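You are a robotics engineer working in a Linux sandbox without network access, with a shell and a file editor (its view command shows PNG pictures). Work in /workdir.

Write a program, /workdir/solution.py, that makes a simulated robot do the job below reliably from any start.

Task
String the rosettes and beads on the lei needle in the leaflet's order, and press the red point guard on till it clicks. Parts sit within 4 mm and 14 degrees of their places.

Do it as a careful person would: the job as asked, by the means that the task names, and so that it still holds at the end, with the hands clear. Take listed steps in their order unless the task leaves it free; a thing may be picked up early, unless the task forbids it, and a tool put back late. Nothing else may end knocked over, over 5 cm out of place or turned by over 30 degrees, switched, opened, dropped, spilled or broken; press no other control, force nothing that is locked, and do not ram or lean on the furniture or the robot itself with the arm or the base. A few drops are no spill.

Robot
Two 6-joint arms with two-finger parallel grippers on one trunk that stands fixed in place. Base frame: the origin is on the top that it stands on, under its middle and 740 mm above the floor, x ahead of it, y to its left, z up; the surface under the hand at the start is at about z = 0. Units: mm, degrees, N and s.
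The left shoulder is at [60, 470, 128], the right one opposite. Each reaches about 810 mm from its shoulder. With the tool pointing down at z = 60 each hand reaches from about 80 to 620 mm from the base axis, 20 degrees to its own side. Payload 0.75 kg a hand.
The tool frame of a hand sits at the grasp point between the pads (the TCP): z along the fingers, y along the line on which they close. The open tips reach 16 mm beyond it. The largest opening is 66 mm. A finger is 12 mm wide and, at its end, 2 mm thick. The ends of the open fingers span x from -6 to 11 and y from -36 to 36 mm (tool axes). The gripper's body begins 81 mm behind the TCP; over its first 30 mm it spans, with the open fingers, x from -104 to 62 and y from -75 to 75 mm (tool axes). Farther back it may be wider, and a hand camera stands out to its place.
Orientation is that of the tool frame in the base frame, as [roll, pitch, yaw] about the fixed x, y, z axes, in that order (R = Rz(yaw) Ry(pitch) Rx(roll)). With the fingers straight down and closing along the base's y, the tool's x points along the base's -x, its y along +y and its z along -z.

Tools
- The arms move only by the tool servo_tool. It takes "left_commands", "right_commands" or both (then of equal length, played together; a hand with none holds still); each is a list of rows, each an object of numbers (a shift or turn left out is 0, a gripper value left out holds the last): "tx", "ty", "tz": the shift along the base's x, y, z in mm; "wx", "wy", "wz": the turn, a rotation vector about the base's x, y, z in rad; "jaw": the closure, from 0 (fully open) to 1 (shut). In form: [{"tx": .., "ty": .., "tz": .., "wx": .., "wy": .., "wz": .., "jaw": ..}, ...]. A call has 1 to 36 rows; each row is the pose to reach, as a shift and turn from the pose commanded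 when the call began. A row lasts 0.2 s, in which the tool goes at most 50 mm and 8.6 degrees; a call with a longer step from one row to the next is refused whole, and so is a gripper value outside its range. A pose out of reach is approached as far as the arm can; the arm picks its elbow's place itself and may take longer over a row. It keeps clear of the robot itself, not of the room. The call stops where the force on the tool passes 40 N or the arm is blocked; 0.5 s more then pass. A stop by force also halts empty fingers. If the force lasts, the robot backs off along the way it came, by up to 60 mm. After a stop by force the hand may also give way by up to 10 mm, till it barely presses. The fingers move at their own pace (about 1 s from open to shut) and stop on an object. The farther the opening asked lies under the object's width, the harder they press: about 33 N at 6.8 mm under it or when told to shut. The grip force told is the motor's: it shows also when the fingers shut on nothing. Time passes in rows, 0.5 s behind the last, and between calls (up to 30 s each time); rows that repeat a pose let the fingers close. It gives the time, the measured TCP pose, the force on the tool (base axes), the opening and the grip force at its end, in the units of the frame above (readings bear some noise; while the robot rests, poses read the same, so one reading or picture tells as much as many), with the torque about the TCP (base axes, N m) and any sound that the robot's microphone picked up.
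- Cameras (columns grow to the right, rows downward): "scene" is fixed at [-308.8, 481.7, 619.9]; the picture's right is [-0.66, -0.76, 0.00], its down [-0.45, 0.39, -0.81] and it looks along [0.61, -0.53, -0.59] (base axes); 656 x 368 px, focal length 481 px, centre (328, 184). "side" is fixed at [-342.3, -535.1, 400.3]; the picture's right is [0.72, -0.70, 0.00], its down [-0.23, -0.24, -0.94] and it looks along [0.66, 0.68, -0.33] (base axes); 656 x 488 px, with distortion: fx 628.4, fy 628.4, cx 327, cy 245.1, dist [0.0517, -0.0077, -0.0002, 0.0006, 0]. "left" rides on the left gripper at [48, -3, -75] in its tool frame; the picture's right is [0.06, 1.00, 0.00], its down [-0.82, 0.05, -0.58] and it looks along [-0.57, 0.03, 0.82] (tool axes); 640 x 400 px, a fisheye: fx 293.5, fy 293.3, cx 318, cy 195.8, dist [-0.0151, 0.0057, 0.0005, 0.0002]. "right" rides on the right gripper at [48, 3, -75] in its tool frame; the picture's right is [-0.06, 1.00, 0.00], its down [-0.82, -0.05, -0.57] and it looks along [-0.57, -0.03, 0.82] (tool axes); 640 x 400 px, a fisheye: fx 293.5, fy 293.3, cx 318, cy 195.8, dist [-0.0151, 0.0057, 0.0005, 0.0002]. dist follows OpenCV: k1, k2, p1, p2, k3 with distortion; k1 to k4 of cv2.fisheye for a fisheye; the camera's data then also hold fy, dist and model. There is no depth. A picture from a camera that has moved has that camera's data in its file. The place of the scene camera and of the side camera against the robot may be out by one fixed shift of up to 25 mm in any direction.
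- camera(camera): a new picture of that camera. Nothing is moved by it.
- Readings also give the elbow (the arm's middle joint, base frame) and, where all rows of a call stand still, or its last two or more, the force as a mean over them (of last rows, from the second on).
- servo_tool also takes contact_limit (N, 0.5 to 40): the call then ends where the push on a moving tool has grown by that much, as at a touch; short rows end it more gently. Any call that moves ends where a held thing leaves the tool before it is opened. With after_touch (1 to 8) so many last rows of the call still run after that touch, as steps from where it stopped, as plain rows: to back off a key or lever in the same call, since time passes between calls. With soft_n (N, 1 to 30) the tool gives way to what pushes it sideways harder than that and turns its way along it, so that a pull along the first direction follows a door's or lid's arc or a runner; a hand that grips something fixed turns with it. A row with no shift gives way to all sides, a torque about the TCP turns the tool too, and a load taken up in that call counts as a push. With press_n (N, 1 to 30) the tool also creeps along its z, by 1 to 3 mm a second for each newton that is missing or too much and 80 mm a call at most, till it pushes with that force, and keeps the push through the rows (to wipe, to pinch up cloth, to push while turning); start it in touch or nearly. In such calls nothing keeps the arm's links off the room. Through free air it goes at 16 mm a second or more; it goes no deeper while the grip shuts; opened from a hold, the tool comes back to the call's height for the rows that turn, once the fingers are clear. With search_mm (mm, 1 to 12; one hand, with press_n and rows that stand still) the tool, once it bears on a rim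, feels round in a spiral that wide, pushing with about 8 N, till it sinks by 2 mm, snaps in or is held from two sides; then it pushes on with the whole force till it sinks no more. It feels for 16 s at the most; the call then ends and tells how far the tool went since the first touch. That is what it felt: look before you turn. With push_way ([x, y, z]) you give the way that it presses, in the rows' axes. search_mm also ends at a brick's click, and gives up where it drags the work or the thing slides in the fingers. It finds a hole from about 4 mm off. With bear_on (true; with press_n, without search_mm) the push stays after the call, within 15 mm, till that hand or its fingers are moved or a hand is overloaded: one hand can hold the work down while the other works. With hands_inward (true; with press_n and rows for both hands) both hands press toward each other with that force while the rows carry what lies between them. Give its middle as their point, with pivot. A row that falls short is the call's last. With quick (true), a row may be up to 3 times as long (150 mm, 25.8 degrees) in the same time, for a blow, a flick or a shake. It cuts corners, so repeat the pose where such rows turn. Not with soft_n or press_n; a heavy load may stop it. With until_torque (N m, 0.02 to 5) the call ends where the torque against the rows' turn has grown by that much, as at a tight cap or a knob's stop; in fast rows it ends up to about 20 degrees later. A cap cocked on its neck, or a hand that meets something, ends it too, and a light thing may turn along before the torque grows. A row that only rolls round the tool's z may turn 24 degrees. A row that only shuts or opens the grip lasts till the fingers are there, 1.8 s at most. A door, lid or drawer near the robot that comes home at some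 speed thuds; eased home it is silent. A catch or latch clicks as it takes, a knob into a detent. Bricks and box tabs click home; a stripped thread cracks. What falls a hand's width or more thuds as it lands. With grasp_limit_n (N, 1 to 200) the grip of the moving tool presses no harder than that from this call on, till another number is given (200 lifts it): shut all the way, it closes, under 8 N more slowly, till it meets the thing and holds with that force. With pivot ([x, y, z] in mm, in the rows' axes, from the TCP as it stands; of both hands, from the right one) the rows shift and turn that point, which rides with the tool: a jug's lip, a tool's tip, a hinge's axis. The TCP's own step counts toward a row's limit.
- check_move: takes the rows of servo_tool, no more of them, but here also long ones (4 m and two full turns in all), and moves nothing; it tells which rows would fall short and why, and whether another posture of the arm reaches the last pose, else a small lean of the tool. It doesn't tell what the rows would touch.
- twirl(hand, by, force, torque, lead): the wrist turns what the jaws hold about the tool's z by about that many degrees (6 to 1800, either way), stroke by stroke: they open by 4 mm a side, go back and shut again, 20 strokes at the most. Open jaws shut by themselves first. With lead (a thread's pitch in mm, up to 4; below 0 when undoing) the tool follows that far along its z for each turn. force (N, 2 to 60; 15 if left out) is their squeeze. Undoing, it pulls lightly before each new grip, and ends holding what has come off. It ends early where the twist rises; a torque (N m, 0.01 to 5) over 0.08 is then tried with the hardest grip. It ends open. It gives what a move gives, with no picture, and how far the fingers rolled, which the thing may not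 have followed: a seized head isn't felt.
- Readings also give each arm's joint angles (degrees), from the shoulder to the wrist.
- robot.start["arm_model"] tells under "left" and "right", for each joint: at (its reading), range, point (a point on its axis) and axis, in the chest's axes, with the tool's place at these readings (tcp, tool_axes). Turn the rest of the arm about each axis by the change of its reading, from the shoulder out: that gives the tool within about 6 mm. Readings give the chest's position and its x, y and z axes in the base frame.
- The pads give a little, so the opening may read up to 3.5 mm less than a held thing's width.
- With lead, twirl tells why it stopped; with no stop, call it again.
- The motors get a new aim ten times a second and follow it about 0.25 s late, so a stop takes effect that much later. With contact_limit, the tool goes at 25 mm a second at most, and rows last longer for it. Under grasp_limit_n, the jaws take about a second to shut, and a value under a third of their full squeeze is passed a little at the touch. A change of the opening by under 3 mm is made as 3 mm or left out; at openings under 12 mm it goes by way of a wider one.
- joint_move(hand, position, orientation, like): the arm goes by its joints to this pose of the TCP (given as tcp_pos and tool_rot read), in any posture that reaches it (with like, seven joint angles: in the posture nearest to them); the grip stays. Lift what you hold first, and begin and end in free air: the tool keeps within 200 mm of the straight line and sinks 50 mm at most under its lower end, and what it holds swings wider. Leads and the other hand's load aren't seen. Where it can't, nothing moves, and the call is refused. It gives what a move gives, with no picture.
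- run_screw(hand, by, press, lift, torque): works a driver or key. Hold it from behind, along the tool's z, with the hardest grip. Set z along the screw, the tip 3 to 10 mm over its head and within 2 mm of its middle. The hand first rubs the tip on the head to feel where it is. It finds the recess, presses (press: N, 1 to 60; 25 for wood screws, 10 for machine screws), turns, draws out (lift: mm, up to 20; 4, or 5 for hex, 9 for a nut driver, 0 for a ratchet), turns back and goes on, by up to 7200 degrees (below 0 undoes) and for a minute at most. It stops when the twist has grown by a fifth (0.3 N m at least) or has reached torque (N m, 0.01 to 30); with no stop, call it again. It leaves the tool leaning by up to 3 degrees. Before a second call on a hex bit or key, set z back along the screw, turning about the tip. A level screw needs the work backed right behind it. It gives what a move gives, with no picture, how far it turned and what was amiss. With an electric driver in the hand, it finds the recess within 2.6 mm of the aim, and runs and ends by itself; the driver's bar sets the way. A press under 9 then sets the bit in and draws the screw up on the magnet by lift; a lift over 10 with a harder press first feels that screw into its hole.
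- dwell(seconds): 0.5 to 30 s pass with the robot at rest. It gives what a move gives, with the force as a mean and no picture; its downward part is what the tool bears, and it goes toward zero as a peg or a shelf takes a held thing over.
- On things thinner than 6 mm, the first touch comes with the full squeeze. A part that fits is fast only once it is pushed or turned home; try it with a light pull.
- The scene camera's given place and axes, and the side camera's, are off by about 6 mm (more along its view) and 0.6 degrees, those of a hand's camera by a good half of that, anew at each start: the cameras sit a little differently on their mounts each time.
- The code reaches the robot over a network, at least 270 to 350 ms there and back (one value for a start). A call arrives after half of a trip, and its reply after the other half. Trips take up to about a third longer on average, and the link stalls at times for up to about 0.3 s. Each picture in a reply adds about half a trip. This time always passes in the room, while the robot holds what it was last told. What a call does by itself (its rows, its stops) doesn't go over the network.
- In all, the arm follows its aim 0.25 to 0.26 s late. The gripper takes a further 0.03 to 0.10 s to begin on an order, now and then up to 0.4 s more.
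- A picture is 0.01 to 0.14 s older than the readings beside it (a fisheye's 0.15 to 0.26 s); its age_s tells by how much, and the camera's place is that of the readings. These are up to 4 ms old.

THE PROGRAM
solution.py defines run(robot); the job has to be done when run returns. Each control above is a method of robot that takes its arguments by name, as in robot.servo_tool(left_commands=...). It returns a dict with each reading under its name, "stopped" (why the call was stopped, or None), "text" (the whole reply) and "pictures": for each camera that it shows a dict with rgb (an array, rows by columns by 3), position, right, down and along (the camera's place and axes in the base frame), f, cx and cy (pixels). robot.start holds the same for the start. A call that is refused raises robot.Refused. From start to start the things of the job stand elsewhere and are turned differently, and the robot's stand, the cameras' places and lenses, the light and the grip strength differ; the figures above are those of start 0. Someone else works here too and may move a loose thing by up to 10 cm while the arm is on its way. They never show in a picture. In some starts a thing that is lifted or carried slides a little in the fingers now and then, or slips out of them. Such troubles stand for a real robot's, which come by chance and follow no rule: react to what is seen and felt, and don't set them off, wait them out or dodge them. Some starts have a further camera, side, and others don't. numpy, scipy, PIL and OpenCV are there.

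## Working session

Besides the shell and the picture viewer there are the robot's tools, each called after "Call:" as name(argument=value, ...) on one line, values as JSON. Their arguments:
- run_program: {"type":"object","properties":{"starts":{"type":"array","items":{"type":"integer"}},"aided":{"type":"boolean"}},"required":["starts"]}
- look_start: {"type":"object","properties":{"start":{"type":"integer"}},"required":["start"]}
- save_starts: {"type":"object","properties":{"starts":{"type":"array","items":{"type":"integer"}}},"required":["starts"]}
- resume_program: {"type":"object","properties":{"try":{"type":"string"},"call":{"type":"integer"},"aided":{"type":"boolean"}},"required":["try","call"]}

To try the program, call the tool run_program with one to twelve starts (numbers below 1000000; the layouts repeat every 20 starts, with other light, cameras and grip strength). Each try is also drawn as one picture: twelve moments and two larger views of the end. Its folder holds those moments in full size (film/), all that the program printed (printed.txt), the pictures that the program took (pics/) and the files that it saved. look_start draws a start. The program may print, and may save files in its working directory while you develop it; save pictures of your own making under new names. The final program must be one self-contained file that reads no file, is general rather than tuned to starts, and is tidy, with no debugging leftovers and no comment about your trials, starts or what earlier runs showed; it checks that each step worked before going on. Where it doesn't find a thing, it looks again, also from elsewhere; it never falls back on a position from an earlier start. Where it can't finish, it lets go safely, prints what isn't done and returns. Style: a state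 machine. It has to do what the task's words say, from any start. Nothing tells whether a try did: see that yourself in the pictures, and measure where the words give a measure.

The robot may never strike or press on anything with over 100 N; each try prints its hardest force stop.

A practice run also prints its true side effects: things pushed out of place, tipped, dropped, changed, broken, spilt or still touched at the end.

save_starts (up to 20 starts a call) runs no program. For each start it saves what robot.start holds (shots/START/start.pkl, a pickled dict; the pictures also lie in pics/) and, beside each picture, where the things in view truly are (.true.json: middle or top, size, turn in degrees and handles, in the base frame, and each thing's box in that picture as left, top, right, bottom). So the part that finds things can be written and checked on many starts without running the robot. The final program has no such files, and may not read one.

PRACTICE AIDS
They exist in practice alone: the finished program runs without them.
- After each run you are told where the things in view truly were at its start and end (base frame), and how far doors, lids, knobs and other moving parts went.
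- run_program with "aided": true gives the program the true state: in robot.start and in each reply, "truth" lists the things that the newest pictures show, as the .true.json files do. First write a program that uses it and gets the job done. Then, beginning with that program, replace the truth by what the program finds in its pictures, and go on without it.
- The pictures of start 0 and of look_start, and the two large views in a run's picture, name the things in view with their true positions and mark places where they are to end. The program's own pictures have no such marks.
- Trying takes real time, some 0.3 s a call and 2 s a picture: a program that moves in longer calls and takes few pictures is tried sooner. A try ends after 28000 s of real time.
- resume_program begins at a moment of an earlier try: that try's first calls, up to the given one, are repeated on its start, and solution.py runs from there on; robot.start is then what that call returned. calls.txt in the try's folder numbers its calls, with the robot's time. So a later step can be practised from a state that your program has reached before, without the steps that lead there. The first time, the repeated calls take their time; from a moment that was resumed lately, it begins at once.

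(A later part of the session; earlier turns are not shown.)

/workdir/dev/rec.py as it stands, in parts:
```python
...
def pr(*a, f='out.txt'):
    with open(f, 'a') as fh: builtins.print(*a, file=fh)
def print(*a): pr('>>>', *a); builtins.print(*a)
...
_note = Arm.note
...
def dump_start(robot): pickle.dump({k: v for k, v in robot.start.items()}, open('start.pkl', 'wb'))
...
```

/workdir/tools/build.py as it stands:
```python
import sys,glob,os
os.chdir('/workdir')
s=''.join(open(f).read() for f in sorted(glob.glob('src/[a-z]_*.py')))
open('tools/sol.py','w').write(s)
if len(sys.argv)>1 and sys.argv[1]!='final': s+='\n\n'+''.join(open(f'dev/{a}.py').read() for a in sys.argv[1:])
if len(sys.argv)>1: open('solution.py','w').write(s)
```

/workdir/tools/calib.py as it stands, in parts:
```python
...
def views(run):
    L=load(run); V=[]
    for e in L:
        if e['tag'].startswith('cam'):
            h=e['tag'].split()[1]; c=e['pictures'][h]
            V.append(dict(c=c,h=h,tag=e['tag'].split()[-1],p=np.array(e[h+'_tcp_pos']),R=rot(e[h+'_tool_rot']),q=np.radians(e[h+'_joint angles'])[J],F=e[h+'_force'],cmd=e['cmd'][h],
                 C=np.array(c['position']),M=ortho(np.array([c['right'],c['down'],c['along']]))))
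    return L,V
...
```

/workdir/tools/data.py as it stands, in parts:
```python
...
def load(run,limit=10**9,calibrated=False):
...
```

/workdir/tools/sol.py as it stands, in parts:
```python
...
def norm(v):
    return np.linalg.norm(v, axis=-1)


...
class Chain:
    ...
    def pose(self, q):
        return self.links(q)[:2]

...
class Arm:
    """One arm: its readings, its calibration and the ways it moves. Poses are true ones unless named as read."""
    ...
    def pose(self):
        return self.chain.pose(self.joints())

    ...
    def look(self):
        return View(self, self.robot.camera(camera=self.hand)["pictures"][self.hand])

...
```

```bash
cd /workdir && ls runs/ | tail -5 && ls runs/019_start0 runs/018_start0 && cat runs/018_start0/trace.txt | head -40 && python3 -c "
import numpy as np
np.set_printoptions(suppress=True,linewidth=250,precision=2)
L=np.load('runs/019_start0/steps.npy')
for r in L: print((r[:3]-L[0,:3]).round(1),(r[3:6]-L[0,3:6]).round(1),(r[12:18]-r[6:12]).round(2),(r[12:18]-L[0,12:18]).round(2))
"
```

```text
016_start8
017_start12
017_start7
018_start0
019_start0
runs/018_start0:
calls.txt
film
film.png
job.pkl
meas.pkl
out.txt
pics
printed.txt
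solution.py
start.pkl
trace.txt
views.pkl

runs/019_start0:
calls.txt
film
film.png
out.txt
pics
printed.txt
solution.py
start.pkl
steps.npy
views.pkl
('take', 0) 80 right gate 8.0 
 [[-2.   0.8  1.5 -1.7 -1.2 -1.6 -1.  -1.1  0.6  0.7  1.6  2.5]
 [-2.1 -0.7  0.   1.   1.   0.5 -0.1 -0.9  0.3  0.2  0.9  0.9]
 [35.4 33.1 25.  18.1 12.6 10.8  7.8  6.5  3.6  2.4  1.6  0.5]
 [-0.3  0.5  1.2  1.1  0.9  0.7  0.2  0.8 -0.2  0.1  0.3  0.7]]
('thread', 0) 97 right gate 22.0 
 [[-3.   1.5  0.7  0.5  0.5  0.5  0.6  0.5 -0.2 -0.3 -0.2  0.  -0.5 -0.3 -0.5 -0.5 -0.1 -0.1 -0.1  0.1  0.3  0.2  0.3  0.3  0.8]
 [-1.8  3.7  1.3 -0.1 -0.7 -0.4 -0.6 -0.6 -0.3  0.2  1.1  1.  -0.3 -0.1  0.1 -0.   0.4 -0.3 -0.5 -0.3 -0.1 -0.6 -0.1 -0.6  0.4]
 [52.1 45.2 31.1 26.6 25.  25.2 23.3 23.4 23.5 23.9 24.1 22.6 19.7 19.3 17.4 17.3 16.9 13.4 10.8  9.8  9.3  5.3  4.8  1.7  1.8]
 [-1.7  0.5  1.9  1.3  1.2  0.1  1.3  1.   0.  -0.1  0.3  0.4  0.7  0.9  1.8  1.   1.1  0.8  2.   1.2  1.8 -0.1  1.7  0.9  1.5]]
('take', 1) 135 left gate 8.0 
 [[-3.   1.9  1.5  0.6  0.4 -0.4 -0.8 -1.  -0.9  2.   2.1  3. ]
 [ 7.6 -1.5 -0.4 -0.6 -0.7 -0.7 -0.3 -0.7 -1.4  1.6  1.7  2. ]
 [34.7 31.7 23.6 17.3 13.6 11.2  9.2  6.8  6.2  4.3  2.7  0.2]
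 [-0.1  0.8  1.6  1.3  0.4  1.8  0.8  1.1  0.9  0.5  1.7  0.9]]
('take', 1) 154 left gate 8.0 
 [[ 0.9  1.3  0.1 -0.5  0.4 -0.2 -0.4  0.   0.   0.  -0.1 -0.3]
 [-2.4 -1.4 -0.5  1.1 -0.3  1.2  0.4 -0.2 -0.1 -0.5 -0.4 -0.6]
 [38.6 32.  23.8 16.9 13.  10.4  7.5  6.3  4.7  3.4  1.7  0.4]
 [-0.4  1.3  0.4  0.6  1.4  2.   1.3  0.3  1.6  1.1  0.7  1. ]]
('take', 1) 174 left gate 8.0 
 [[-1.7  0.7  3.   0.3 -1.1 -1.3 -1.3 -1.1 -1.6 -0.2 -0.1  0.6  1.8  2.8  1.3]
 [ 5.3  0.7 -1.8 -2.2 -1.5 -1.4 -0.2  0.1  0.9  0.2  0.1 -0.  -0.5 -1.2 -0.3]
 [29.4 22.9 17.8 13.9 12.  10.1  9.3  9.   6.3  4.7  3.6  2.6  1.1  0.9 -1.3]
 [ 0.2 -0.1  2.4  0.1  0.2  1.6  1.2  1.6  0.   0.1  0.8  0.8  0.8  1.1  0.8]]
('take', 1) 196 left gate 8.0 
 [[ 4.5  1.   1.6 -0.9 -0.5 -0.5 -0.1  0.2  0.2  0.3 -0.2 -0.1  0.2]
 [-0.9  0.4 -0.4 -1.1 -1.2 -1.  -0.4  0.4  0.4 -0.   0.6  0.3  0.1]
 [35.3 28.4 22.1 17.1 12.3 10.4  9.3  7.8  7.1  5.   3.4  2.  -0.7]
 [-0.4  0.4  1.4  0.5  0.4  0.9  0.8  0.7  1.   1.1  0.9  0.4  0.8]]
('take', 1) 216 left gate 8.0 
 [[ 1.8  1.4 -0.1  0.2 -0.3  0.3 -1.5 -1.7 -1.6 -1.1  0.1  0.6  0.9  2.   1.3  0.9 -0.4  0.2  0.2 -0.6]
 [ 1.   1.   0.7  0.1 -1.  -1.5  0.4  0.5  1.4  1.4  0.3 -0.2 -0.5 -1.5 -0.4 -0.3  0.1 -0.4 -0.7  0.4]
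 [22.8 17.2 14.5 13.4 13.  12.5  9.3  9.2  9.4  9.9 10.5  9.6  9.1  8.3  6.5  6.3  3.8  2.8  2.3 -0.5]
 [-0.9 -0.4 -1.3 -0.7  0.2 -0.5  0.5  0.2 -0.5  0.4 -0.3 -0.4  0.7  0.4  0.3  1.1 -0.2  0.6  0.8  1.2]]
('take', 1) 249 left gate 8.0 
 [[ 0.8  1.7  0.4 -0.2  0.2 -1.  -1.5 -2.  -1.5  0.9]
 [ 3.3  0.8 -0.3 -0.2 -0.7  0.4  0.5  1.1  1.2 -0.9]
 [30.5 25.5 18.4 13.3 11.1  8.6  6.5  4.1  1.2 -0.1]
 [-0.3  1.1  0.5 -0.2  2.   0.8  1.2  0.9 -0.3 -0.1]]
[0. 0. 0.] [0. 0. 0.] [ 0.09 -0.27 -0.31  0.31  0.22 -0.13] [0. 0. 0. 0. 0. 0.]
[-0.   0.7  0. ] [ 0.3  0.1 -0.6] [ 0.33 -0.09 -0.3   0.21  0.1   0.09] [ 0.08  0.13  0.06 -0.17 -0.16  0.1 ]
[-0.   1.4  0. ] [ 0.3  0.2 -0.7] [ 0.49 -0.05 -0.32  0.27  0.12  0.22] [ 0.08  0.12  0.08 -0.18 -0.19  0.1 ]
[-0.   2.1  0. ] [ 0.3  0.8 -0.7] [ 0.5  -0.04 -0.32  0.27  0.13  0.23] [-0.07  0.08  0.13 -0.23 -0.23 -0.01]
[-0.   2.8  0. ] [ 0.7  1.9 -0.8] [ 0.38  0.02 -0.37  0.23  0.07  0.15] [-0.34  0.1   0.13 -0.35 -0.33 -0.22]
[-0.   3.5  0. ] [ 0.4  3.  -0.5] [ 0.35 -0.01 -0.37  0.19  0.2   0.03] [-0.54  0.02  0.18 -0.45 -0.24 -0.46]
[-0.   4.2  0. ] [ 0.7  3.9 -0.9] [ 0.21  0.13 -0.4   0.21  0.13 -0.06] [-0.84  0.1   0.2  -0.5  -0.36 -0.67]
[-0.   4.9  0. ] [ 0.7  4.8 -0.7] [ 0.17  0.21 -0.48  0.21  0.27 -0.09] [-1.04  0.14  0.16 -0.56 -0.27 -0.82]
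[-0.   5.6  0. ] [ 0.8  6.1 -0.6] [ 0.06  0.15 -0.45  0.12  0.23 -0.27] [-1.32  0.04  0.23 -0.71 -0.35 -1.12]
[-0.   6.3  0. ] [ 0.7  6.2 -0.7] [ 0.2   0.18 -0.45  0.18  0.25 -0.15] [-1.33  0.01  0.28 -0.72 -0.38 -1.13]
[-0.  7.  0.] [ 1.   6.9 -0.7] [ 0.19  0.34 -0.57  0.18  0.34 -0.14] [-1.51  0.13  0.21 -0.78 -0.33 -1.24]
[-0.   7.7  0. ] [ 0.8  7.  -0.7] [ 0.34  0.35 -0.58  0.24  0.38 -0.03] [-1.52  0.09  0.24 -0.79 -0.33 -1.26]
[-0.   8.4  0. ] [ 0.5  7.8 -1.7] [ 0.32  0.35 -0.38  0.24  0.08  0.12] [-1.7   0.05  0.49 -0.85 -0.68 -1.24]
[-0.   9.1  0. ] [ 1.1  9.  -1.5] [ 0.16  0.39 -0.46  0.18  0.08 -0.03] [-2.02  0.04  0.45 -0.98 -0.73 -1.51]
[-0.   8.4  0. ] [ 1.   9.  -1.5] [-0.01  0.32 -0.4   0.11  0.03 -0.16] [-2.03  0.02  0.46 -0.98 -0.73 -1.51]
[-0.   7.7  0. ] [ 1.   9.  -1.5] [-0.11  0.34 -0.38 -0.    0.04 -0.2 ] [-1.97  0.08  0.44 -1.03 -0.68 -1.43]
[-0.  7.  0.] [ 0.9  9.1 -1.6] [-0.26  0.27 -0.28 -0.1  -0.05 -0.38] [-1.95  0.06  0.49 -1.06 -0.72 -1.48]
[-0.   6.3  0. ] [ 0.7  8.8 -1.7] [-0.49  0.23 -0.26 -0.01 -0.09 -0.53] [-2.03  0.07  0.47 -0.91 -0.71 -1.51]
[-0.   5.6  0. ] [ 0.6  8.7 -1.7] [-0.61  0.17 -0.21 -0.05 -0.12 -0.62] [-1.98  0.06  0.48 -0.89 -0.7  -1.48]
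[-0.   4.9  0. ] [ 0.3  8.  -2.1] [-0.59  0.18 -0.12 -0.06 -0.21 -0.57] [-1.8   0.11  0.52 -0.83 -0.74 -1.3 ]
[-0.   4.2  0. ] [-0.   7.1 -2.2] [-0.46  0.1  -0.01 -0.09 -0.25 -0.44] [-1.51  0.08  0.58 -0.79 -0.74 -1.05]
[-0.   3.5  0. ] [-0.1  7.  -2.2] [-0.6   0.04  0.04 -0.14 -0.29 -0.55] [-1.49  0.07  0.59 -0.78 -0.73 -1.03]
[-0.   2.8  0. ] [-0.1  6.3 -2.2] [-0.59  0.03  0.05 -0.14 -0.29 -0.54] [-1.32  0.11  0.55 -0.71 -0.69 -0.9 ]
[-0.   2.1  0. ] [-0.9  5.7 -1.8] [-0.55 -0.02  0.06 -0.07 -0.05 -0.63] [-1.12  0.1   0.51 -0.58 -0.41 -0.87]
[-0.   1.4  0. ] [-0.9  4.3 -2.1] [-0.4   0.05  0.05 -0.01 -0.08 -0.48] [-0.81  0.22  0.46 -0.46 -0.39 -0.6 ]
[-0.   0.7  0. ] [-0.9  4.2 -2.1] [-0.58  0.05  0.06 -0.05 -0.1  -0.55] [-0.83  0.27  0.41 -0.42 -0.36 -0.54]
[0. 0. 0.] [-1.8  2.8 -2.1] [-0.3   0.01  0.13  0.04  0.05 -0.4 ] [-0.39  0.28  0.44 -0.28 -0.17 -0.27]
[ 0.  -0.7  0. ] [-1.7  2.6 -2.1] [-0.4  -0.03  0.18 -0.04 -0.01 -0.37] [-0.33  0.28  0.44 -0.29 -0.18 -0.12]
[ 0.  -1.4  0. ] [-1.7  2.6 -2.1] [-0.55 -0.06  0.21 -0.1  -0.05 -0.49] [-0.32  0.3   0.42 -0.29 -0.18 -0.12]
[ 0.  -2.1  0. ] [-1.7  1.6 -2.2] [-0.48 -0.03  0.2  -0.08 -0.05 -0.42] [-0.09  0.38  0.36 -0.2  -0.14  0.07]
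[ 0.  -2.1  0. ] [-1.6  1.5 -2.2] [-0.53 -0.08  0.21 -0.03 -0.11 -0.5 ] [-0.14  0.34  0.37 -0.15 -0.19 -0.01]
[ 0.  -2.1  0. ] [-1.5  1.5 -2.2] [-0.52 -0.06  0.19 -0.02 -0.11 -0.49] [-0.14  0.36  0.35 -0.14 -0.19 -0.  ]
[ 0.  -2.1  0. ] [-1.4  1.4 -2.1] [-0.46 -0.11  0.21 -0.08 -0.12 -0.43] [-0.07  0.31  0.37 -0.2  -0.21  0.06]
[ 0.7 -2.1  0. ] [-1.3  1.3 -2.1] [-0.38 -0.19  0.29 -0.04 -0.1  -0.37] [-0.06  0.35  0.33 -0.19 -0.21  0.07]
[ 1.4 -2.1  0. ] [-1.2  1.5 -2. ] [-0.37 -0.34  0.41 -0.04 -0.08 -0.37] [-0.11  0.32  0.33 -0.21 -0.2   0.02]
[ 2.1 -2.1  0. ] [-1.5  1.5 -2.7] [-0.3  -0.26  0.55  0.03 -0.08 -0.34] [-0.11  0.52  0.35 -0.17 -0.23  0.  ]
[ 2.8 -2.1  0. ] [-0.   0.8 -3.6] [-0.25  0.2   0.36  0.07 -0.14 -0.3 ] [-0.12  1.1   0.03 -0.15 -0.3  -0.01]
[ 3.5 -2.1  0. ] [ 0.1  0.7 -3.5] [-0.11  0.05  0.48  0.05 -0.14 -0.19] [-0.05  1.07  0.04 -0.2  -0.32  0.06]
[ 4.2 -2.1  0. ] [ 1.4  0.3 -3.1] [-0.08  0.11  0.32  0.07 -0.04 -0.2 ] [-0.08  1.25 -0.24 -0.2  -0.24 -0.  ]
[ 4.9 -2.1  0. ] [ 1.7  0.2 -3. ] [-0.03  0.03  0.38  0.1  -0.   -0.16] [-0.09  1.3  -0.31 -0.2  -0.21 -0.02]
[ 5.6 -2.1  0. ] [ 2.5 -0.3 -2.6] [ 0.11 -0.1   0.37  0.11 -0.01 -0.02] [-0.01  1.28 -0.44 -0.21 -0.23  0.08]
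[ 6.3 -2.1  0. ] [ 2.8 -0.4 -2.7] [ 0.16 -0.17  0.46  0.13 -0.02  0.03] [-0.02  1.34 -0.47 -0.22 -0.26  0.09]
[ 7.  -2.1  0. ] [ 3.  -0.4 -2.6] [ 0.21 -0.26  0.53  0.16  0.02  0.07] [-0.03  1.37 -0.53 -0.22 -0.24  0.07]
[ 7.7 -2.1  0. ] [ 4.2 -0.8 -2.4] [ 0.24 -0.17  0.39  0.17  0.07  0.07] [-0.07  1.58 -0.79 -0.23 -0.2   0.02]
[ 8.4 -2.1  0. ] [ 4.4 -0.8 -2.3] [ 0.26 -0.24  0.44  0.22  0.13  0.15] [-0.11  1.62 -0.86 -0.2  -0.16  0.06]
[ 9.1 -2.1  0. ] [ 5.6 -1.2 -2.3] [ 0.34 -0.15  0.35  0.21  0.12  0.14] [-0.09  1.84 -1.08 -0.24 -0.18 -0.  ]
[ 9.8 -2.1  0. ] [ 6.3 -0.9 -2.9] [ 0.26 -0.1   0.44  0.17 -0.03  0.13] [-0.23  2.01 -1.11 -0.31 -0.35 -0.06]
[ 9.1 -2.1  0. ] [ 6.2 -0.8 -2.7] [0.19 0.09 0.24 0.16 0.1  0.07] [-0.23  2.08 -1.18 -0.29 -0.2  -0.06]
[ 8.4 -2.1  0. ] [ 6.4 -0.8 -2.6] [0.12 0.22 0.09 0.13 0.1  0.01] [-0.25  2.09 -1.22 -0.3  -0.18 -0.09]
[ 7.7 -2.1  0. ] [ 6.4 -0.9 -2.5] [ 0.06  0.34 -0.06  0.11  0.11 -0.05] [-0.24  2.09 -1.24 -0.29 -0.16 -0.09]
[ 7.  -2.1  0. ] [ 6.5 -0.9 -2.5] [ 0.01  0.48 -0.21  0.09  0.1  -0.09] [-0.24  2.11 -1.26 -0.29 -0.16 -0.08]
[ 6.3 -2.1  0. ] [ 6.6 -1.  -2.6] [-0.05  0.52 -0.27  0.05 -0.04 -0.14] [-0.23  2.03 -1.2  -0.3  -0.28 -0.09]
[ 5.6 -2.1  0. ] [ 6.5 -1.  -2.6] [-0.09  0.62 -0.37  0.03 -0.05 -0.17] [-0.21  2.   -1.18 -0.29 -0.28 -0.07]
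[ 4.9 -2.1  0. ] [ 5.7 -0.8 -3. ] [-0.13  0.77 -0.38  0.02 -0.05 -0.15] [-0.19  2.03 -1.07 -0.28 -0.26 -0.01]
[ 4.2 -2.1  0. ] [ 5.5 -0.5 -2.8] [-0.24  0.81 -0.47 -0.02 -0.04 -0.25] [-0.24  1.96 -1.04 -0.3  -0.23 -0.06]
[ 3.5 -2.1  0. ] [ 5.2 -0.7 -2.5] [-0.27  0.75 -0.52  0.   -0.05 -0.25] [-0.21  1.77 -0.97 -0.25 -0.23  0.  ]
[ 2.8 -2.1  0. ] [ 4.1 -0.9 -2.2] [-0.15  0.63 -0.47  0.02  0.02 -0.25] [-0.02  1.54 -0.8  -0.21 -0.14  0.04]
[ 2.1 -2.1  0. ] [ 2.5 -0.8 -1.9] [-0.09  0.43 -0.34  0.05  0.1  -0.23] [ 0.1   1.22 -0.54 -0.15 -0.05  0.11]
[ 1.4 -2.1  0. ] [ 2.1 -0.7 -2.2] [-0.17  0.54 -0.37  0.05  0.04 -0.19] [ 0.09  1.2  -0.45 -0.12 -0.09  0.2 ]
[ 0.7 -2.1  0. ] [ 0.4 -0.6 -3.5] [-0.09  0.64 -0.12  0.02 -0.17 -0.07] [ 0.23  1.18 -0.08 -0.12 -0.27  0.37]
[ 0.  -2.1  0. ] [ 0.3 -0.6 -3.6] [-0.14  0.76 -0.21  0.   -0.2  -0.1 ] [ 0.25  1.17 -0.04 -0.12 -0.29  0.39]
[-0.7 -2.1  0. ] [ 0.4 -0.7 -2.6] [-0.21  0.57 -0.34  0.01 -0.17 -0.2 ] [ 0.24  0.86 -0.06 -0.08 -0.24  0.34]
[-1.4 -2.1  0. ] [ 0.  -0.6 -2.4] [-0.26  0.69 -0.47  0.01 -0.04 -0.24] [ 0.25  0.86 -0.07 -0.06 -0.09  0.35]
[-1.4 -2.1  0. ] [-0.4 -0.6 -1.9] [-0.21  0.52 -0.43  0.    0.05 -0.15] [ 0.31  0.7  -0.02 -0.06  0.01  0.44]
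[-1.4 -2.1  0. ] [-0.5 -0.6 -1.9] [-0.16  0.48 -0.38 -0.02  0.04 -0.19] [ 0.35  0.65  0.02 -0.09 -0.01  0.4 ]
[-1.4 -2.1  0. ] [-0.6 -0.6 -1.9] [-0.17  0.46 -0.36 -0.02  0.04 -0.19] [ 0.35  0.63  0.04 -0.09 -0.01  0.4 ]
[-1.4 -2.1 -1.5] [-1.  -0.3 -2.8] [-0.29  0.26 -0.35  0.09  0.16 -0.4 ] [ 0.22  0.66  0.2  -0.01 -0.23  0.33]
[-1.4 -2.1 -3. ] [-0.9 -0.5 -3.3] [-0.22  0.   -0.38  0.09  0.28 -0.35] [ 0.29  0.62  0.31 -0.05 -0.46  0.5 ]
[-1.4 -2.1 -4.5] [-0.6 -0.8 -5. ] [-0.25 -0.18 -0.28  0.12 -0.02 -0.42] [ 0.26  0.66  0.56 -0.06 -1.09  0.57]
[-1.4 -2.1 -6. ] [-0.3 -0.8 -6.7] [-0.25 -0.12 -0.3   0.08 -0.09 -0.48] [ 0.26  0.96  0.68 -0.14 -1.51  0.65]
[-1.4 -2.1 -7.5] [ 0.2 -1.  -8.2] [-0.24 -0.02 -0.39  0.08 -0.08 -0.47] [ 0.27  1.28  0.72 -0.18 -1.85  0.8 ]
[-1.4 -2.1 -9. ] [-0.  -1.1 -9. ] [-0.2  -0.05 -0.5   0.13  0.19 -0.5 ] [ 0.31  1.48  0.75 -0.17 -1.92  0.91]
[ -1.4  -2.1 -10.5] [ 0.4 -1.3 -9.6] [-0.25 -0.18 -0.63  0.2   0.35 -0.66] [ 0.26  1.59  0.75 -0.14 -2.11  0.89]
[ -1.4  -2.1 -12. ] [ -0.1  -1.3 -12.4] [-0.21 -0.08 -0.42  0.18  0.05 -0.33] [ 0.31  1.93  1.1  -0.2  -2.75  1.35]
[ -1.4  -2.1 -13.5] [  0.2  -1.3 -13.1] [-0.21 -0.16 -0.53  0.17  0.21 -0.48] [ 0.31  2.08  1.12 -0.26 -2.94  1.34]
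[ -1.4  -2.1 -15. ] [ -0.1  -1.4 -13.9] [-0.15 -0.35 -0.52  0.17  0.36 -0.4 ] [ 0.37  2.14  1.26 -0.3  -3.14  1.57]
[ -1.4  -2.1 -16.5] [ -0.1  -1.3 -16.1] [-0.21 -0.21 -0.48  0.21  0.24 -0.41] [ 0.3   2.52  1.43 -0.31 -3.6   1.7 ]
[ -1.4  -2.1 -18. ] [  0.6  -1.4 -17.9] [-0.23 -0.07 -0.56  0.15  0.15 -0.48] [ 0.28  2.91  1.47 -0.42 -4.05  1.77]
[ -1.4  -2.1 -19.5] [ -0.1  -1.4 -19.9] [-0.2  -0.08 -0.43  0.19  0.07 -0.34] [ 0.31  3.15  1.73 -0.43 -4.48  2.06]
[ -1.4  -2.1 -21. ] [  0.2  -1.5 -21.8] [-0.21  0.04 -0.46  0.18 -0.02 -0.31] [ 0.31  3.52  1.83 -0.49 -4.92  2.24]
```

```bash
cd /workdir && cat runs/019_start0/out.txt | head -30; cut -c1-230 runs/018_start0/out.txt | head -70; ls runs; cat runs/010*/printed.txt | cut -c1-260 | head -40
```

```text
open w 62.9 sq 0.1 [180.0, 335.0, 21.0] -90.0 0 [48.0, 48.0, 8.0]
52 w 51.9 sq 0.1 [180.0, 335.0, 21.0] -90.0 0 [48.0, 48.0, 8.0]
48 w 47.8 sq 0.0 [180.0, 335.0, 21.0] -90.0 0 [48.0, 48.0, 8.0]
    call 6 heard None stopped stopped in row 4 (left hand): the held thing left the tool; the commanded pose is now the measured one w 44.5 F [ 0.6 -0.2  0.7] at [172.2 328.9  29.7]
the left arm did not get through its move (stopped in row 4 (left hand): the held thing left the tool; the commanded pose is now the measured one)
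45 w 44.5 sq 1.0 [180.0, 335.0, 21.0] -90.0 0 [48.0, 48.0, 8.0]
    call 8 heard None stopped stopped in row 4 (left hand): the held thing left the tool; the commanded pose is now the measured one w 41.9 F [-0.4 -0.6 -0.7] at [171.9 328.9  29.7]
the left arm did not get through its move (stopped in row 4 (left hand): the held thing left the tool; the commanded pose is now the measured one)
42 w 41.9 sq 1.1 [180.0, 335.0, 21.0] -90.0 0 [48.0, 48.0, 8.0]
    call 10 heard None stopped stopped in row 4 (left hand): the held thing left the tool; the commanded pose is now the measured one w 38.6 F [-0.6  0.2 -0.2] at [171.9 329.   29.7]
the left arm did not get through its move (stopped in row 4 (left hand): the held thing left the tool; the commanded pose is now the measured one)
39 w 38.6 sq 2.1 [180.0, 335.0, 21.0] -90.0 0 [48.0, 48.0, 8.0]
    call 12 heard None stopped stopped in row 4 (left hand): the held thing left the tool; the commanded pose is now the measured one w 33.3 F [ 0.3 -0.7  0.1] at [171.9 328.9  29.7]
the left arm did not get through its move (stopped in row 4 (left hand): the held thing left the tool; the commanded pose is now the measured one)
36 w 33.3 sq 1.7 [180.0, 335.0, 21.0] -91.0 0 [48.0, 48.0, 8.0]
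60 w 60.5 sq 0.1 [180.0, 335.0, 21.0] -91.0 0 [48.0, 48.0, 8.0]
[0] survey 0 
    things [('purple be', 137, -40, 17), ('blue rose', 268, 177, 22), ('purple be', 385, 53, 9), ('point gua', 317, 136, 18), ('pink rose', 178, 177, 19), ('pink rose', 268, 257, 21), ('black bea', 266, -273, 19), ('blue rose', 17
[35] sight_needle 0 
    stations [(np.float64(105.0), array([209.79,  51.57,  22.  ]), {30.0: array([209.27,  50.  , 197.  ]), 58.0: array([209.64,  50.59, 197.  ])}), (np.float64(-30.0), array([210.18,  52.16,  21.57]), {30.0: array([206.65,  53.24,
[73] choose 0 
[73] inspect 0 black bead right h-180 l30 u30.0 [ 267. -273.   19.]
    inspect v[34, 35] black bead: d[ 1.5 -0.5  1.5] tilt 1 fit 0.18 n[60, 60] m[1, 1] s1.00 | err [3.2 2.5 0.6] true [ 265. -276.   20.] tilt 0
    take v[36] black bead: d[ 0.2  0.  -0. ] tilt 2 fit 0.16 n[60] m[1] s1.00 | err [3.4 2.6 0.6] true [ 265. -276.   20.] tilt 0
    lower calls 80-91 short 0.5 start [-2. -2. 35.] lag 1>7 entry 1.43 after 2.63 end [2.5 0.9 0.5] Fz 0.7 rot 0.4
    width 25.2 squeeze 33.2 held [ 1.9  -0.   12.02] wanted [ 0.    0.   10.53]
    watch_stand v[37] needle stand: d[ 0.1 -0.1  0. ] tilt 0 fit 0.06 n[55] m[0] s1.00 | err [-0.1  1.5] true [210.  50. 103.] tilt 0
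[95] thread 0 
    check_hold v[38] black bead: d[ 0.2 -0.2  0.6] tilt 4 fit 0.24 n[42] m[1] s1.01 | err [-0.8 -0.3  2.1] true [207.  49. 239.] tilt 3
    lower calls 97-121 short 1.8 start [-3. -2. 52.] lag -4>-1 entry 0.52 after 0.88 end [0.8 0.4 1.8] Fz 1.5 rot 1.1
    check_hold v[39] black bead: d[-0.   0.1  0.4] tilt 2 fit 0.21 n[42] m[1] s1.01 | err [-0.1 -0.5  2.2] true [210.  51. 189.] tilt 1
    call 124 heard thud stopped None w 42.2 F [0.6 0.2 0.7] at [210.76  42.45 198.86]
    watch_stand v[40] needle stand: d[-0.2 -0.4 -0.2] tilt 0 fit 0.04 n[44] m[0] s1.00 | err [-0.4  1.1] true [210.  50. 103.] tilt 0
    on_needle v[40] black bead: d[0.7 1.7 0.2] tilt 3 fit 0.03 n[60] m[1] s0.99 | err [0.  1.7 0.2] true [210.  50.  46.] tilt 0
>>> The black bead is on the needle.
[127] choose 1 
[127] inspect 1 blue rosette left h-30 l30 u30.0 [269. 178.  23.]
    inspect v[41, 42] blue rosette: d[-0.6  0.3  1.3] tilt 1 fit 0.40 n[54, 54] m[1, 1] s1.01 | err [-1.9  3.1  2.9] true [270. 175.  21.] tilt 0
    take v[43] blue rosette: d[-0.  -0.3  0.1] tilt 1 fit 0.10 n[48] m[1] s1.00 | err [-1.9  2.9  3. ] true [270. 175.  21.] tilt 0
    lower calls 135-146 short 0.2 start [-3.  8. 35.] lag 1>6 entry 2.68 after 3.61 end [3.  2.  0.2] Fz 0.9 rot 0.7
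    call 147 heard None stopped stopped in row 5 (left hand): the held thing left the tool; the commanded pose is now the measured one w 44.2 F [ 1.3 -2.2  0.3] at [264.5  179.97  35.74]
    width 44.2 squeeze 1.4 held None wanted [-2.    0.   12.84]
>>> Setback: the left arm did not get through its move (stopped in row 5 (left hand): the held thing left the tool; the commanded pose is now the measured one).
[147] recover 1 
[148] choose 1 
[148] inspect 1 blue rosette left h60 l30 u30.0 [178. 337.  22.]
    inspect v[44, 45] blue rosette: d[ 0.1 -1.  -0.4] tilt 1 fit 0.42 n[55, 55] m[1, 1] s1.01 | err [-2.4  0.5  0.9] true [180. 335.  21.] tilt 0
    take v[46] blue rosette: d[ 0.1 -0.5  0.1] tilt 0 fit 0.11 n[48] m[1] s1.01 | err [-2.2  0.1  1. ] true [180. 335.  21.] tilt 0
    lower calls 154-165 short 0.4 start [ 1. -2. 39.] lag 4>5 entry 0.56 after 0.66 end [-0.3 -0.6  0.4] Fz 1.0 rot 0.3
    call 166 heard None stopped stopped in row 6 (left hand): the held thing left the tool; the commanded pose is now the measured one w 44.1 F [ 0.5 -0.8  1. ] at [175.32 331.33  33.74]
    width 44.1 squeeze 0.8 held None wanted [-2.    0.   12.84]
>>> Setback: the left arm did not get through its move (stopped in row 6 (left hand): the held thing left the tool; the commanded pose is now the measured one).
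[166] recover 1 
[167] choose 1 
[167] inspect 1 blue rosette left h-120 l30 u30.0 [268. 178.  24.]
    inspect v[47, 48] blue rosette: d[ 1.7  0.1 -0.3] tilt 1 fit 0.34 n[55, 55] m[1, 1] s1.01 | err [-0.2  3.3  2.6] true [270. 175.  21.] tilt 0
    take v[49] blue rosette: d[ 0.1 -0.   0.1] tilt 1 fit 0.18 n[48] m[1] s1.00 | err [-0.1  3.2  2.7] true [270. 175.  21.] tilt 0
    lower calls 174-188 short 0.0 start [-2.  5. 29.] lag -5>-1 entry 1.81 after 3.02 end [ 1.3 -0.3 -1.3] Fz 0.8 rot 0.7
    call 189 heard None stopped stopped in row 5 (left hand): the held thing left the tool; the commanded pose is now the measured one w 44.1 F [ 1.7 -0.7  1.8] at [272.06 181.29  34.45]
    width 44.1 squeeze 0.8 held None wanted [-2.    0.   12.84]
>>> Setback: the left arm did not get through its move (stopped in row 5 (left hand): the held thing left the tool; the commanded pose is now the measured one).
[189] recover 1 
[190] choose 1 
[190] inspect 1 blue rosette left h150 l30 u30.0 [178. 336.  22.]
    inspect v[50, 51] blue rosette: d[1.8 0.4 0.8] tilt 1 fit 0.35 n[55, 54] m[1, 1] s1.01 | err [-0.6  0.9  1.7] true [180. 335.  21.] tilt 0
    take v[52] blue rosette: d[-0.1  0.1  0.1] tilt 1 fit 0.11 n[48] m[1] s1.00 | err [-0.7  1.1  1.8] true [180. 335.  21.] tilt 0
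    lower calls 196-208 short 0.0 start [ 4. -1. 35.] lag 1>5 entry 0.68 after 0.68 end [ 0.2  0.1 -0.7] Fz 0.8 rot 0.6
    call 209 heard None stopped stopped in row 6 (left hand): the held thing left the tool; the commanded pose is now the measured one w 44.1 F [ 1.8 -0.6  0.2] at [182.94 334.36  33.3 ]
    width 44.1 squeeze 0.8 held None wanted [-2.    0.   12.84]
>>> Setback: the left arm did not get through its move (stopped in row 6 (left hand): the held thing left the tool; the commanded pose is now the measured one).
[209] recover 1 
[210] choose 1 
[210] inspect 1 blue rosette left h150 l30 u30.0 [270. 178.  24.]
    inspect v[53, 54] blue rosette: d[ 0.8 -2.2 -0.3] tilt 1 fit 0.36 n[55, 54] m[1, 1] s1.01 | err [0.7 1.1 2.3] true [270. 175.  21.] tilt 0
    take v[55] blue rosette: d[0.1 0.1 0. ] tilt 0 fit 0.11 n[48] m[1] s1.00 | err [0.8 1.2 2.3] true [270. 175.  21.] tilt 0
    lower calls 216-235 short 0.0 start [ 2.  1. 23.] lag -11>-0 entry 2.49 after 1.34 end [-0.6  0.4 -0.5] Fz 1.2 rot 0.9
    width 44.2 squeeze 0.9 held None wanted [-2.    0.   12.84]
>>> Setback: the blue rosette is not properly between the fingers.
[236] recover 1 
    call 237 heard None stopped stopped in row 4 (left hand): the held thing left the tool; the commanded pose is now the measured one w 43.9 F [ 1.   0.2 -0.8] at [270.19 176.33  54.63]
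>>> Setback: the left arm did not get through its move (stopped in row 4 (left hand): the held thing left the tool; the commanded pose is now the measured one).
[237] recover 1 
[239] choose 1 
[239] inspect 1 blue rosette left h-120 l30 u30.0 [179. 336.  23.]
>>> Setback: the left arm did not get through its move (out of reach).
[242] recover 1 
002_start0
004_start0
005_start0
005_start5
006_start0
007_start0
008_start0
009_start0
010_start0
011_start0
012_start0
013_start0
014_start0
015_start2
015_start6
016_start1189
016_start12
016_start14
016_start17
016_start18
016_start221
016_start7
016_start8
017_start12
017_start7
018_start0
019_start0
```

```bash
cd /workdir && for r in 008 009 010 011; do echo == $r; ls runs/${r}_start0 | tr '\n' ' '; grep -n -i "grasp_limit\|jaw" runs/${r}_start0/calls.txt | cut -c1-200 | head -12; cat runs/${r}_start0/out.txt 2>/dev/null | cut -c1-220 | head -24; done
```

```text
== 008
calls.txt film film.png log.pkl out.txt pics printed.txt solution.py J 0 pos 0.00 -0.00 0.00 0.05 0.08 0.08 0.11 0.09 0.08 0.14 0.14 0.19 0.20 0.30 0.31 0.32 0.49 0.50 0.50 0.56 0.69 0.70 0.72 0.73 0.74 | others ptp [0.28 0.35 0.46 0.3  0.74 0.42] lag [ 0.25  0.58 -1.02 -1.99  1.96  1.86]
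   back lag 0.47 0.67 0.83 0.71 0.78 0.68 0.56 0.64 0.78 0.70 0.63 0.68 0.67 0.74 | others ptp [0.36 0.07 0.17 0.42 0.49 0.46]
J 1 pos 0.00 0.39 0.36 0.40 0.37 0.43 0.58 0.65 0.66 0.68 0.70 0.69 0.73 0.74 1.08 1.24 1.31 1.33 1.35 1.41 1.43 1.40 1.41 1.43 1.46 | others ptp [0.07 0.67 0.6  0.47 0.84 0.29] lag [ 0.55  0.27 -1.01 -1.98  1.55  1.57]
   back lag 0.48 0.71 0.90 1.10 1.28 1.48 1.65 1.82 1.73 1.72 1.71 1.60 1.76 1.71 | others ptp [0.11 1.34 0.31 0.47 0.53 0.4 ]
J 2 pos 0.00 0.16 0.19 0.18 0.12 0.17 0.23 0.23 0.28 0.64 0.65 0.66 0.69 0.72 0.74 0.85 0.82 0.82 0.74 0.82 0.81 0.86 0.90 0.97 1.01 | others ptp [0.16 0.35 0.33 0.45 0.81 0.49] lag [ 0.67  1.13 -1.31 -2.07  1.57  2.09]
   back lag -1.10 -0.91 -0.76 -0.90 -0.88 -0.79 -0.62 -0.63 -0.60 -0.67 -0.52 -0.50 -0.57 -0.81 | others ptp [0.09 0.11 0.6  0.53 0.67 0.11]
J 3 pos 0.00 0.06 0.10 0.10 0.17 0.06 0.05 1.09 1.09 0.99 1.11 1.10 1.10 1.09 1.09 1.08 1.07 1.15 1.14 1.06 1.38 1.45 1.45 1.45 1.45 | others ptp [0.06 0.06 0.41 1.   0.41 0.45] lag [ 0.76  1.   -1.19 -1.95  1.69  1.88]
   back lag -1.75 -1.65 -1.40 -1.80 -1.59 -1.39 -1.74 -1.58 -1.37 -1.81 -1.56 -1.35 -1.71 -1.69 | others ptp [0.08 0.06 0.11 0.46 0.19 0.36]
J 4 pos 0.00 0.10 0.05 0.14 0.43 0.43 0.41 0.41 0.34 0.32 0.30 0.47 0.80 0.80 0.80 0.78 0.80 0.78 0.81 0.78 0.76 0.76 1.04 1.06 1.10 | others ptp [0.1  0.13 0.33 0.13 0.42 0.16] lag [ 0.75  0.94 -0.83 -1.54  1.32  1.65]
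   back lag 1.62 1.07 1.21 1.40 1.70 1.44 1.85 1.42 1.64 1.62 1.84 1.38 1.45 1.93 | others ptp [0.06 0.14 0.21 0.3  0.85 0.18]
== 009
calls.txt film film.png log.pkl out.txt pics printed.txt solution.py    creep 2 [-0.59  0.37 -0.25]
   creep 1 [-0.3  -0.28  0.56]
green bead grip 16.6 9.9 [ 0.4 -0.3  4.6]
{'name': 'green bead', 'centre': [315.0, 82.0, 16.0], 'size': [18.0, 18.0, 14.0], 'yaw': -11.0, 'tilt': 0, 'foot_top_z': [9.0, 23.0]}
g [-0.82  0.   11.66]
   creep 9 [ 0.49 -0.09 -0.18]
{'name': 'green bead', 'centre': [212.0, 49.0, 209.0], 'size': [18.0, 18.0, 14.0], 'yaw': -11.0, 'tilt': 0, 'foot_top_z': [202.0, 216.0]}
0 [ 0.18 -0.71 12.62] [-1.3 -0.2  0.4]
1 [ 0.56 -1.98 12.95] [-0.2 -0.9  2. ]
2 [ 0.95 -2.11 10.15] [-0.4 -0.8  0.6]
3 [ 1.04 -2.77  7.66] [-0.5 -0.1  2.1]
    [([214.0, 46.0, 204.0], 1), ([210.0, 50.0, 103.0], 0)]
4 [ 1.21 -3.87  7.19] [ 0.2 -0.1  4.2]
5 [ 1.58 -4.89  5.51] [ 0.9 -2.3  4.7]
6 [ 2.13 -5.66  3.52] [ 1.  -2.6  4.6]
7 [ 1.93 -5.92  0.93] [ 2.  -3.1  3.9]
8 [ 2.09 -4.98 -3.81] [ 1.7 -3.6  3.1]
9 [ 1.21 -4.24 -8.54] [ 1.4 -3.6  2. ]
    [([214.0, 43.0, 190.0], 90), ([210.0, 50.0, 103.0], 0)]
  !! None {'heard': 'thud'}
['time_s: 63.6', "left joints allow a turn about the tool's z of: [320.0, -20.0]", 'heard: thud']
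    [([215.0, 32.0, 38.0], 98), ([210.0, 50.0, 103.0], 0)]
   creep 9 [-2.26  0.51 -1.14]
   creep 2 [0.47 0.17 0.3 ]
== 010
calls.txt film film.png log.pkl out.txt pics printed.txt solution.py    creep 3 [-0.16 -0.93  1.6 ]
   creep 8 [-0.22 -0.55  0.8 ]
green bead grip 16.2 33.4 [ 1.4 -1.   1.1]
{'name': 'green bead', 'centre': [310.0, 81.0, 16.0], 'size': [18.0, 18.0, 14.0], 'yaw': -11.0, 'tilt': 0, 'foot_top_z': [9.0, 23.0]}
  w 16.2 32.9
  w 16.2 32.7
  w 16.2 32.7
  w 16.2 33.1
g [-0.96 -2.82 12.21] [0.36 0.32 0.43]
offset [0, 0]
[[ -3.6  -3.2  -0.2  -0.1   0.4   0.5   0.4   0.5   0.8   1.2   1.4  -0.    0.3  -0.1  -0.4  -0.5]
 [ -1.5  -3.   -0.5   0.1   0.3   0.7   0.9   0.9   0.8   0.7   0.4  -0.3  -0.7  -0.4  -0.2   0.2]
 [ 25.6  24.9  18.   13.    9.2   5.9   3.1   1.8  -0.2  -1.3  -3.1  -4.8  -5.6  -7.4  -9.2 -12.1]
 [  0.7   0.8   0.5  -0.8   0.    0.1  -0.3  -0.3  -0.5   0.6   0.3   0.6   0.5   0.4   0.1   1.8]
 [  0.6  -0.6  -0.7  -0.7  -0.8  -0.8   0.8  -0.3  -1.4  -0.2   0.4  -0.4  -0.7   0.4  -0.3  -1. ]
 [  0.3   1.8   0.9   1.    1.1   0.9   0.4  -0.2   1.2   0.8   1.8   1.8   1.6   1.6   1.1   1.9]]
    [([209.0, 50.0, 192.0], 2), ([210.0, 50.0, 103.0], 0)]
ok True
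offset [1, 0]
[[ -4.1  -1.8  -0.4  -0.5  -0.1   0.4   0.    0.1   0.2   0.2   0.    0.2   0.1   0.1   0.1   0.1  -0.1  -0. ]
 [ -2.4  -1.8   0.3   0.5   0.5  -0.2   0.2  -0.6   0.1  -0.2  -0.1   0.4   0.3   0.1   0.1   0.3  -0.2  -0.4]
 [ 22.6  19.   12.6   8.1   5.9   5.3   3.3   3.3   0.7   0.   -0.8  -3.4  -3.9  -4.9  -6.2  -7.4  -9.7 -11.2]
 [ -0.1   1.1   0.3  -0.2   0.   -0.4  -0.5   0.2   0.2   1.1   0.2   0.7   1.5   0.7   0.7  -0.5  -0.1  -0.2]
 [ -1.5  -1.4  -2.4  -1.8  -1.4  -0.8  -2.   -0.3  -0.9  -0.3  -0.9  -1.1  -0.5  -0.7   0.2  -1.4   0.3  -1.5]
== 011
calls.txt film film.png log.pkl out.txt pics printed.txt solution.py    creep 2 [-0.45 -0.55  1.36]
  !! stopped in row 1 (left hand): the force on the tool passed its limit at 41 N (the readings are from after the stop); the commanded pose is now the measured one {'stops so far': '1, the hardest at 41 N'}
   creep 9 [-0.92  0.01 -3.37]
  !! None {'stops so far': '1, the hardest at 41 N'}
point guard grip 12.9 32.7 [-0.1 -0.4  1.2]
{'name': 'point guard', 'centre': [323.0, 131.0, 16.0], 'size': [14.0, 14.0, 21.0], 'yaw': -35.0, 'tilt': 89, 'foot_top_z': [6.0, 26.0]}
  !! None {'stops so far': '1, the hardest at 41 N'}
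  !! None {'stops so far': '1, the hardest at 41 N'}
  !! None {'stops so far': '1, the hardest at 41 N'}
  !! None {'stops so far': '1, the hardest at 41 N'}
  !! None {'stops so far': '1, the hardest at 41 N'}
  !! None {'stops so far': '1, the hardest at 41 N'}
  !! None {'stops so far': '1, the hardest at 41 N'}
  !! None {'stops so far': '1, the hardest at 41 N'}
  !! None {'stops so far': '1, the hardest at 41 N'}
  !! None {'stops so far': '1, the hardest at 41 N'}
  !! None {'stops so far': '1, the hardest at 41 N'}
g [-2.82 -3.16 15.08] [0.54 0.32 0.3 ]
  !! None {'stops so far': '1, the hardest at 41 N'}
  !! None {'stops so far': '1, the hardest at 41 N'}
  !! None {'stops so far': '1, the hardest at 41 N'}
  !! None {'stops so far': '1, the hardest at 41 N'}
  !! None {'stops so far': '1, the hardest at 41 N'}
  !! None {'stops so far': '1, the hardest at 41 N'}
```

```bash
cd /workdir && grep -n -i -A14 "rosette grip" runs/010_start0/out.txt | cut -c1-200 | head -50; grep -n -B3 -A25 "def grab\|def pick" runs/010_start0/solution.py | cut -c1-200 | head -80
```

```text
93:blue rosette grip 37.4 24.1 [-0.2  0.5  0.2]
94-{'name': 'blue rosette', 'centre': [269.0, 175.0, 22.0], 'size': [48.0, 48.0, 8.0], 'yaw': -92.0, 'tilt': 0, 'foot_top_z': [17.0, 26.0]}
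95-  w 46.5 13.1
96-  w 46.5 13.7
97-  w 46.5 13.5
98-  w 46.5 13.7
99-g [-1.12 -2.65 10.72] [0.44 0.44 0.36]
100-offset [0, 0]
101-[[ -3.6  -1.7  -0.6  -0.1   0.2   1.    0.7   0.6   1.2   0.9   1.   -0.6  -0.8  -0.8  -0.5  -0.3  -0.6]
102- [ -2.5  -1.5  -0.5   0.8   0.3  -0.8   0.2   0.8   0.1   0.4   0.2  -0.4   0.4   0.4  -0.8  -0.9  -0.4]
103- [ 24.6  19.6  13.8   7.9   7.1   6.7   3.5   0.1   0.2  -2.6  -2.6  -4.   -6.7  -7.1  -8.7  -9.1 -11.2]
104- [  0.4  -0.4   0.6   0.8   0.7   1.2   1.3   1.   -0.6   0.1   0.1   1.1   0.4   0.4  -0.1  -0.5   1. ]
105- [ -2.   -1.8  -1.5  -1.3   0.2  -0.8  -0.6  -0.6  -0.4  -0.7  -0.4   0.3  -0.3  -0.2   1.3   0.3  -1. ]
106- [  1.6   0.6   0.8   0.9   2.    1.8   1.9   1.1   0.9   1.1   1.1   2.2   1.    1.6   0.9   2.1   0.5]]
107-    [([209.0, 50.0, 190.0], 1), ([210.0, 50.0, 103.0], 0)]
```

```bash
cd /workdir && cat tools/mont.py tools/data.py; python3 - <<'E'
import pickle,cv2,numpy as np
V=[]
with open('runs/019_start0/views.pkl','rb') as f:
    while True:
        try: V.append(pickle.load(f))
        except EOFError: break
ims=[]
for v in V:
    im=cv2.imdecode(v['pic']['rgb'],1)[:,:,::-1]
    c=cv2.resize(im[90:290,190:450],None,fx=1.5,fy=1.5,interpolation=cv2.INTER_CUBIC).copy()
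    cv2.putText(c,'%.1f'%v['width'],(5,20),0,0.7,(0,0,255),2); ims.append(c)
cv2.imwrite('view/a.png',np.vstack([np.hstack(ims[:4]),np.hstack(ims[4:8])]))
E
```

```text
import sys,cv2,numpy as np,glob,os
def mont(ims,cols,out='view/a.png'):
    h=max(i.shape[0] for i in ims); w=max(i.shape[1] for i in ims)
    ims=[cv2.copyMakeBorder(i if i.ndim==3 else cv2.cvtColor(i,cv2.COLOR_GRAY2BGR),0,h-i.shape[0],0,w-i.shape[1],0) for i in ims]
    while len(ims)%cols: ims.append(ims[0]*0)
    cv2.imwrite(out,np.vstack([np.hstack(ims[i:i+cols]) for i in range(0,len(ims),cols)]))
if __name__=='__main__':
    # mont.py run cols scale [crop x0,y0,x1,y1|-] idx...
    run=glob.glob(f'runs/{sys.argv[1]}*')[0]; cols=int(sys.argv[2]); sc=float(sys.argv[3]); crop=sys.argv[4]
    fs=sorted(glob.glob(run+'/pics/*.png'),key=lambda f:(int(os.path.basename(f).split('_')[0]),f))
    ims=[]
    for i in sys.argv[5:]:
        f=fs[int(i)]; im=cv2.imread(f)
        if crop!='-':
            x0,y0,x1,y1=map(int,crop.split(',')); im=im[y0:y1,x0:x1]
        im=cv2.resize(im,None,fx=sc,fy=sc,interpolation=cv2.INTER_CUBIC if sc>1 else cv2.INTER_AREA)
        cv2.putText(im,i+' '+os.path.basename(f),(5,15),0,.5,(0,0,255),1); ims.append(im)
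    mont(ims,cols)
import sys,pickle,glob,os,json
sys.path.insert(0,'/workdir/tools'); sys.path.insert(0,'/workdir')
import sol; from sol import *
from mont import mont
np.set_printoptions(suppress=True,linewidth=200,precision=2)
class Fake:
    class Refused(Exception): pass
    def __init__(s,start): s.start=start
def rundir(run): return sorted(glob.glob(f'/workdir/runs/{run}*'))[0] if not os.path.isdir(f'/workdir/runs/{run}') else f'/workdir/runs/{run}'
def load(run,limit=10**9,calibrated=False):
    d=rundir(run); robot=Fake(pickle.load(open(d+'/start.pkl','rb'))); arms={h:Arm(robot,h) for h in HANDS}; views=[]
    with open(d+'/views.pkl','rb') as f:
        while len(views)<limit:
            try: r=pickle.load(f)
            except EOFError: break
            a=arms[r['hand']]; a.q=r['q']; a.width=r['width']; r['pic']['rgb']=cv2.imdecode(r['pic']['rgb'],1)
            if calibrated: a.errors=r['errors']
            v=View(a,r['pic']); v.truth=r['truth']; v.tag=r['tag']; v.note=r['note']; v.index=len(views); views.append(v)
    return robot,arms,views
def bgr(v): return np.ascontiguousarray(v.rgb[...,::-1])
def label(im,t): cv2.putText(im,str(t),(5,15),0,.5,(0,0,255),1); return im
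def layout(n):
    T={}
    for f in glob.glob(f'/workdir/shots/{n%20}/pics/*.true.json'):
        for t in json.load(open(f))['things']: T[(t['name'],tuple(t['centre']))]=t
    return list(T.values())
```

View /workdir/view/a.png

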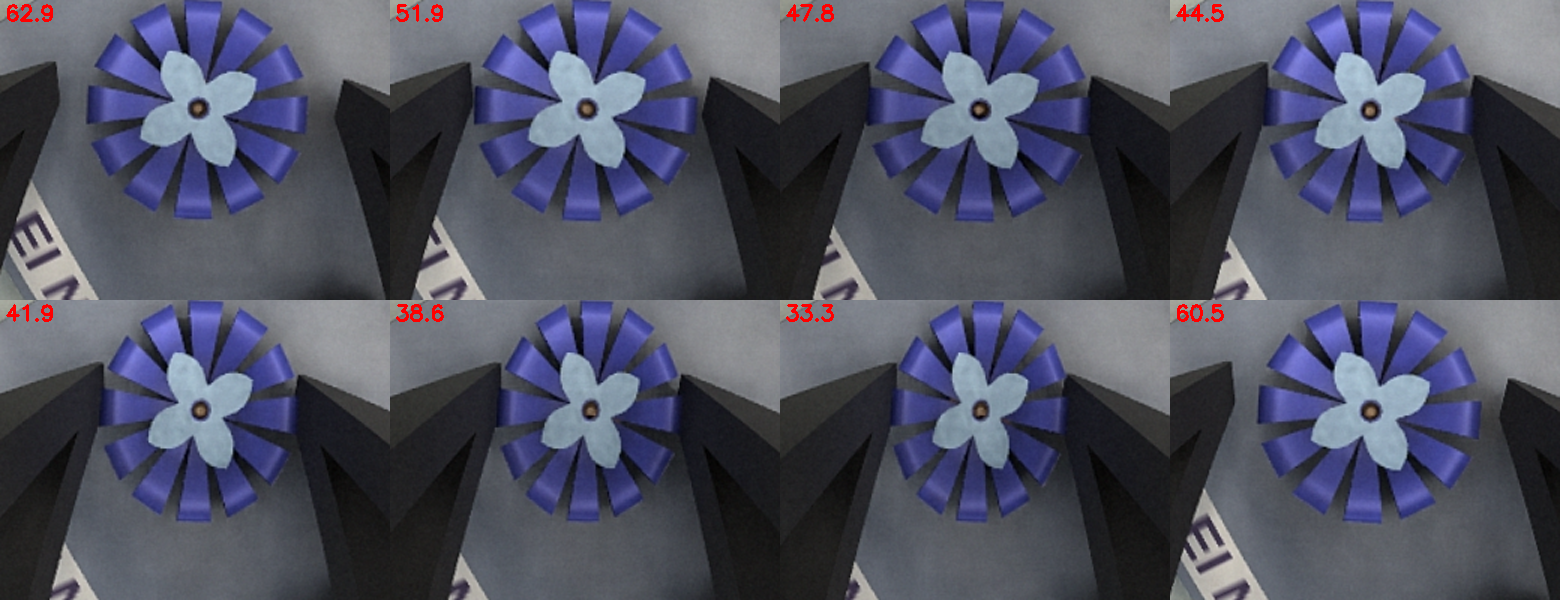

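```bash
cd /workdir && cat > dev/exp2.py <<'E'
def run(robot):
    dump_start(robot)
    st = pickle.load(open('/workdir/runs/018_start0/start.pkl', 'rb')); now = robot.start
    class R0: start = st
    arm = Arm(R0, 'left'); arm.robot = robot; _note(arm, now); arm.aim = arm.chain.pose(arm.q)
    def tr(f, *a, **k):
        try: f(*a, **k)
        except Trouble as e: pass
        return '%.1f/%.1f' % (arm.width, arm.squeeze)
    def show(t):
        v = arm.look(); T = min((t for t in v.truth if 'blue' in t['name']), key=lambda t: norm(np.array(t['centre']) - arm.pose()[0]))
        pr(t, 'w', arm.width, 'sq', arm.squeeze, T['centre'], T['yaw'], T['tilt'], T['size'])
    for lim in (3, 6, 12):
        pr('limit', lim, [tr(arm.play, [arm.aim] * 6, 0, grasp_limit_n=lim)] + [tr(arm.play, [arm.aim] * 1) for _ in range(5)])
        show('shut')
        pr('open', tr(arm.play, [arm.aim] * 6, 62))
    pr('limit', 12, [tr(arm.play, [arm.aim] * 7, 0, grasp_limit_n=12)] + [tr(arm.nudge, [0, 0, 4]) for _ in range(8)])
    show('lifted')
    for lim in (6, 20, 4, 12):
        pr('limit', lim, [tr(arm.play, [arm.aim] * 3, 0, grasp_limit_n=lim)] + [tr(arm.play, [arm.aim] * 1) for _ in range(3)])
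        show('held')
E
python3 tools/build.py rec exp2
```

```text
(no output)
```

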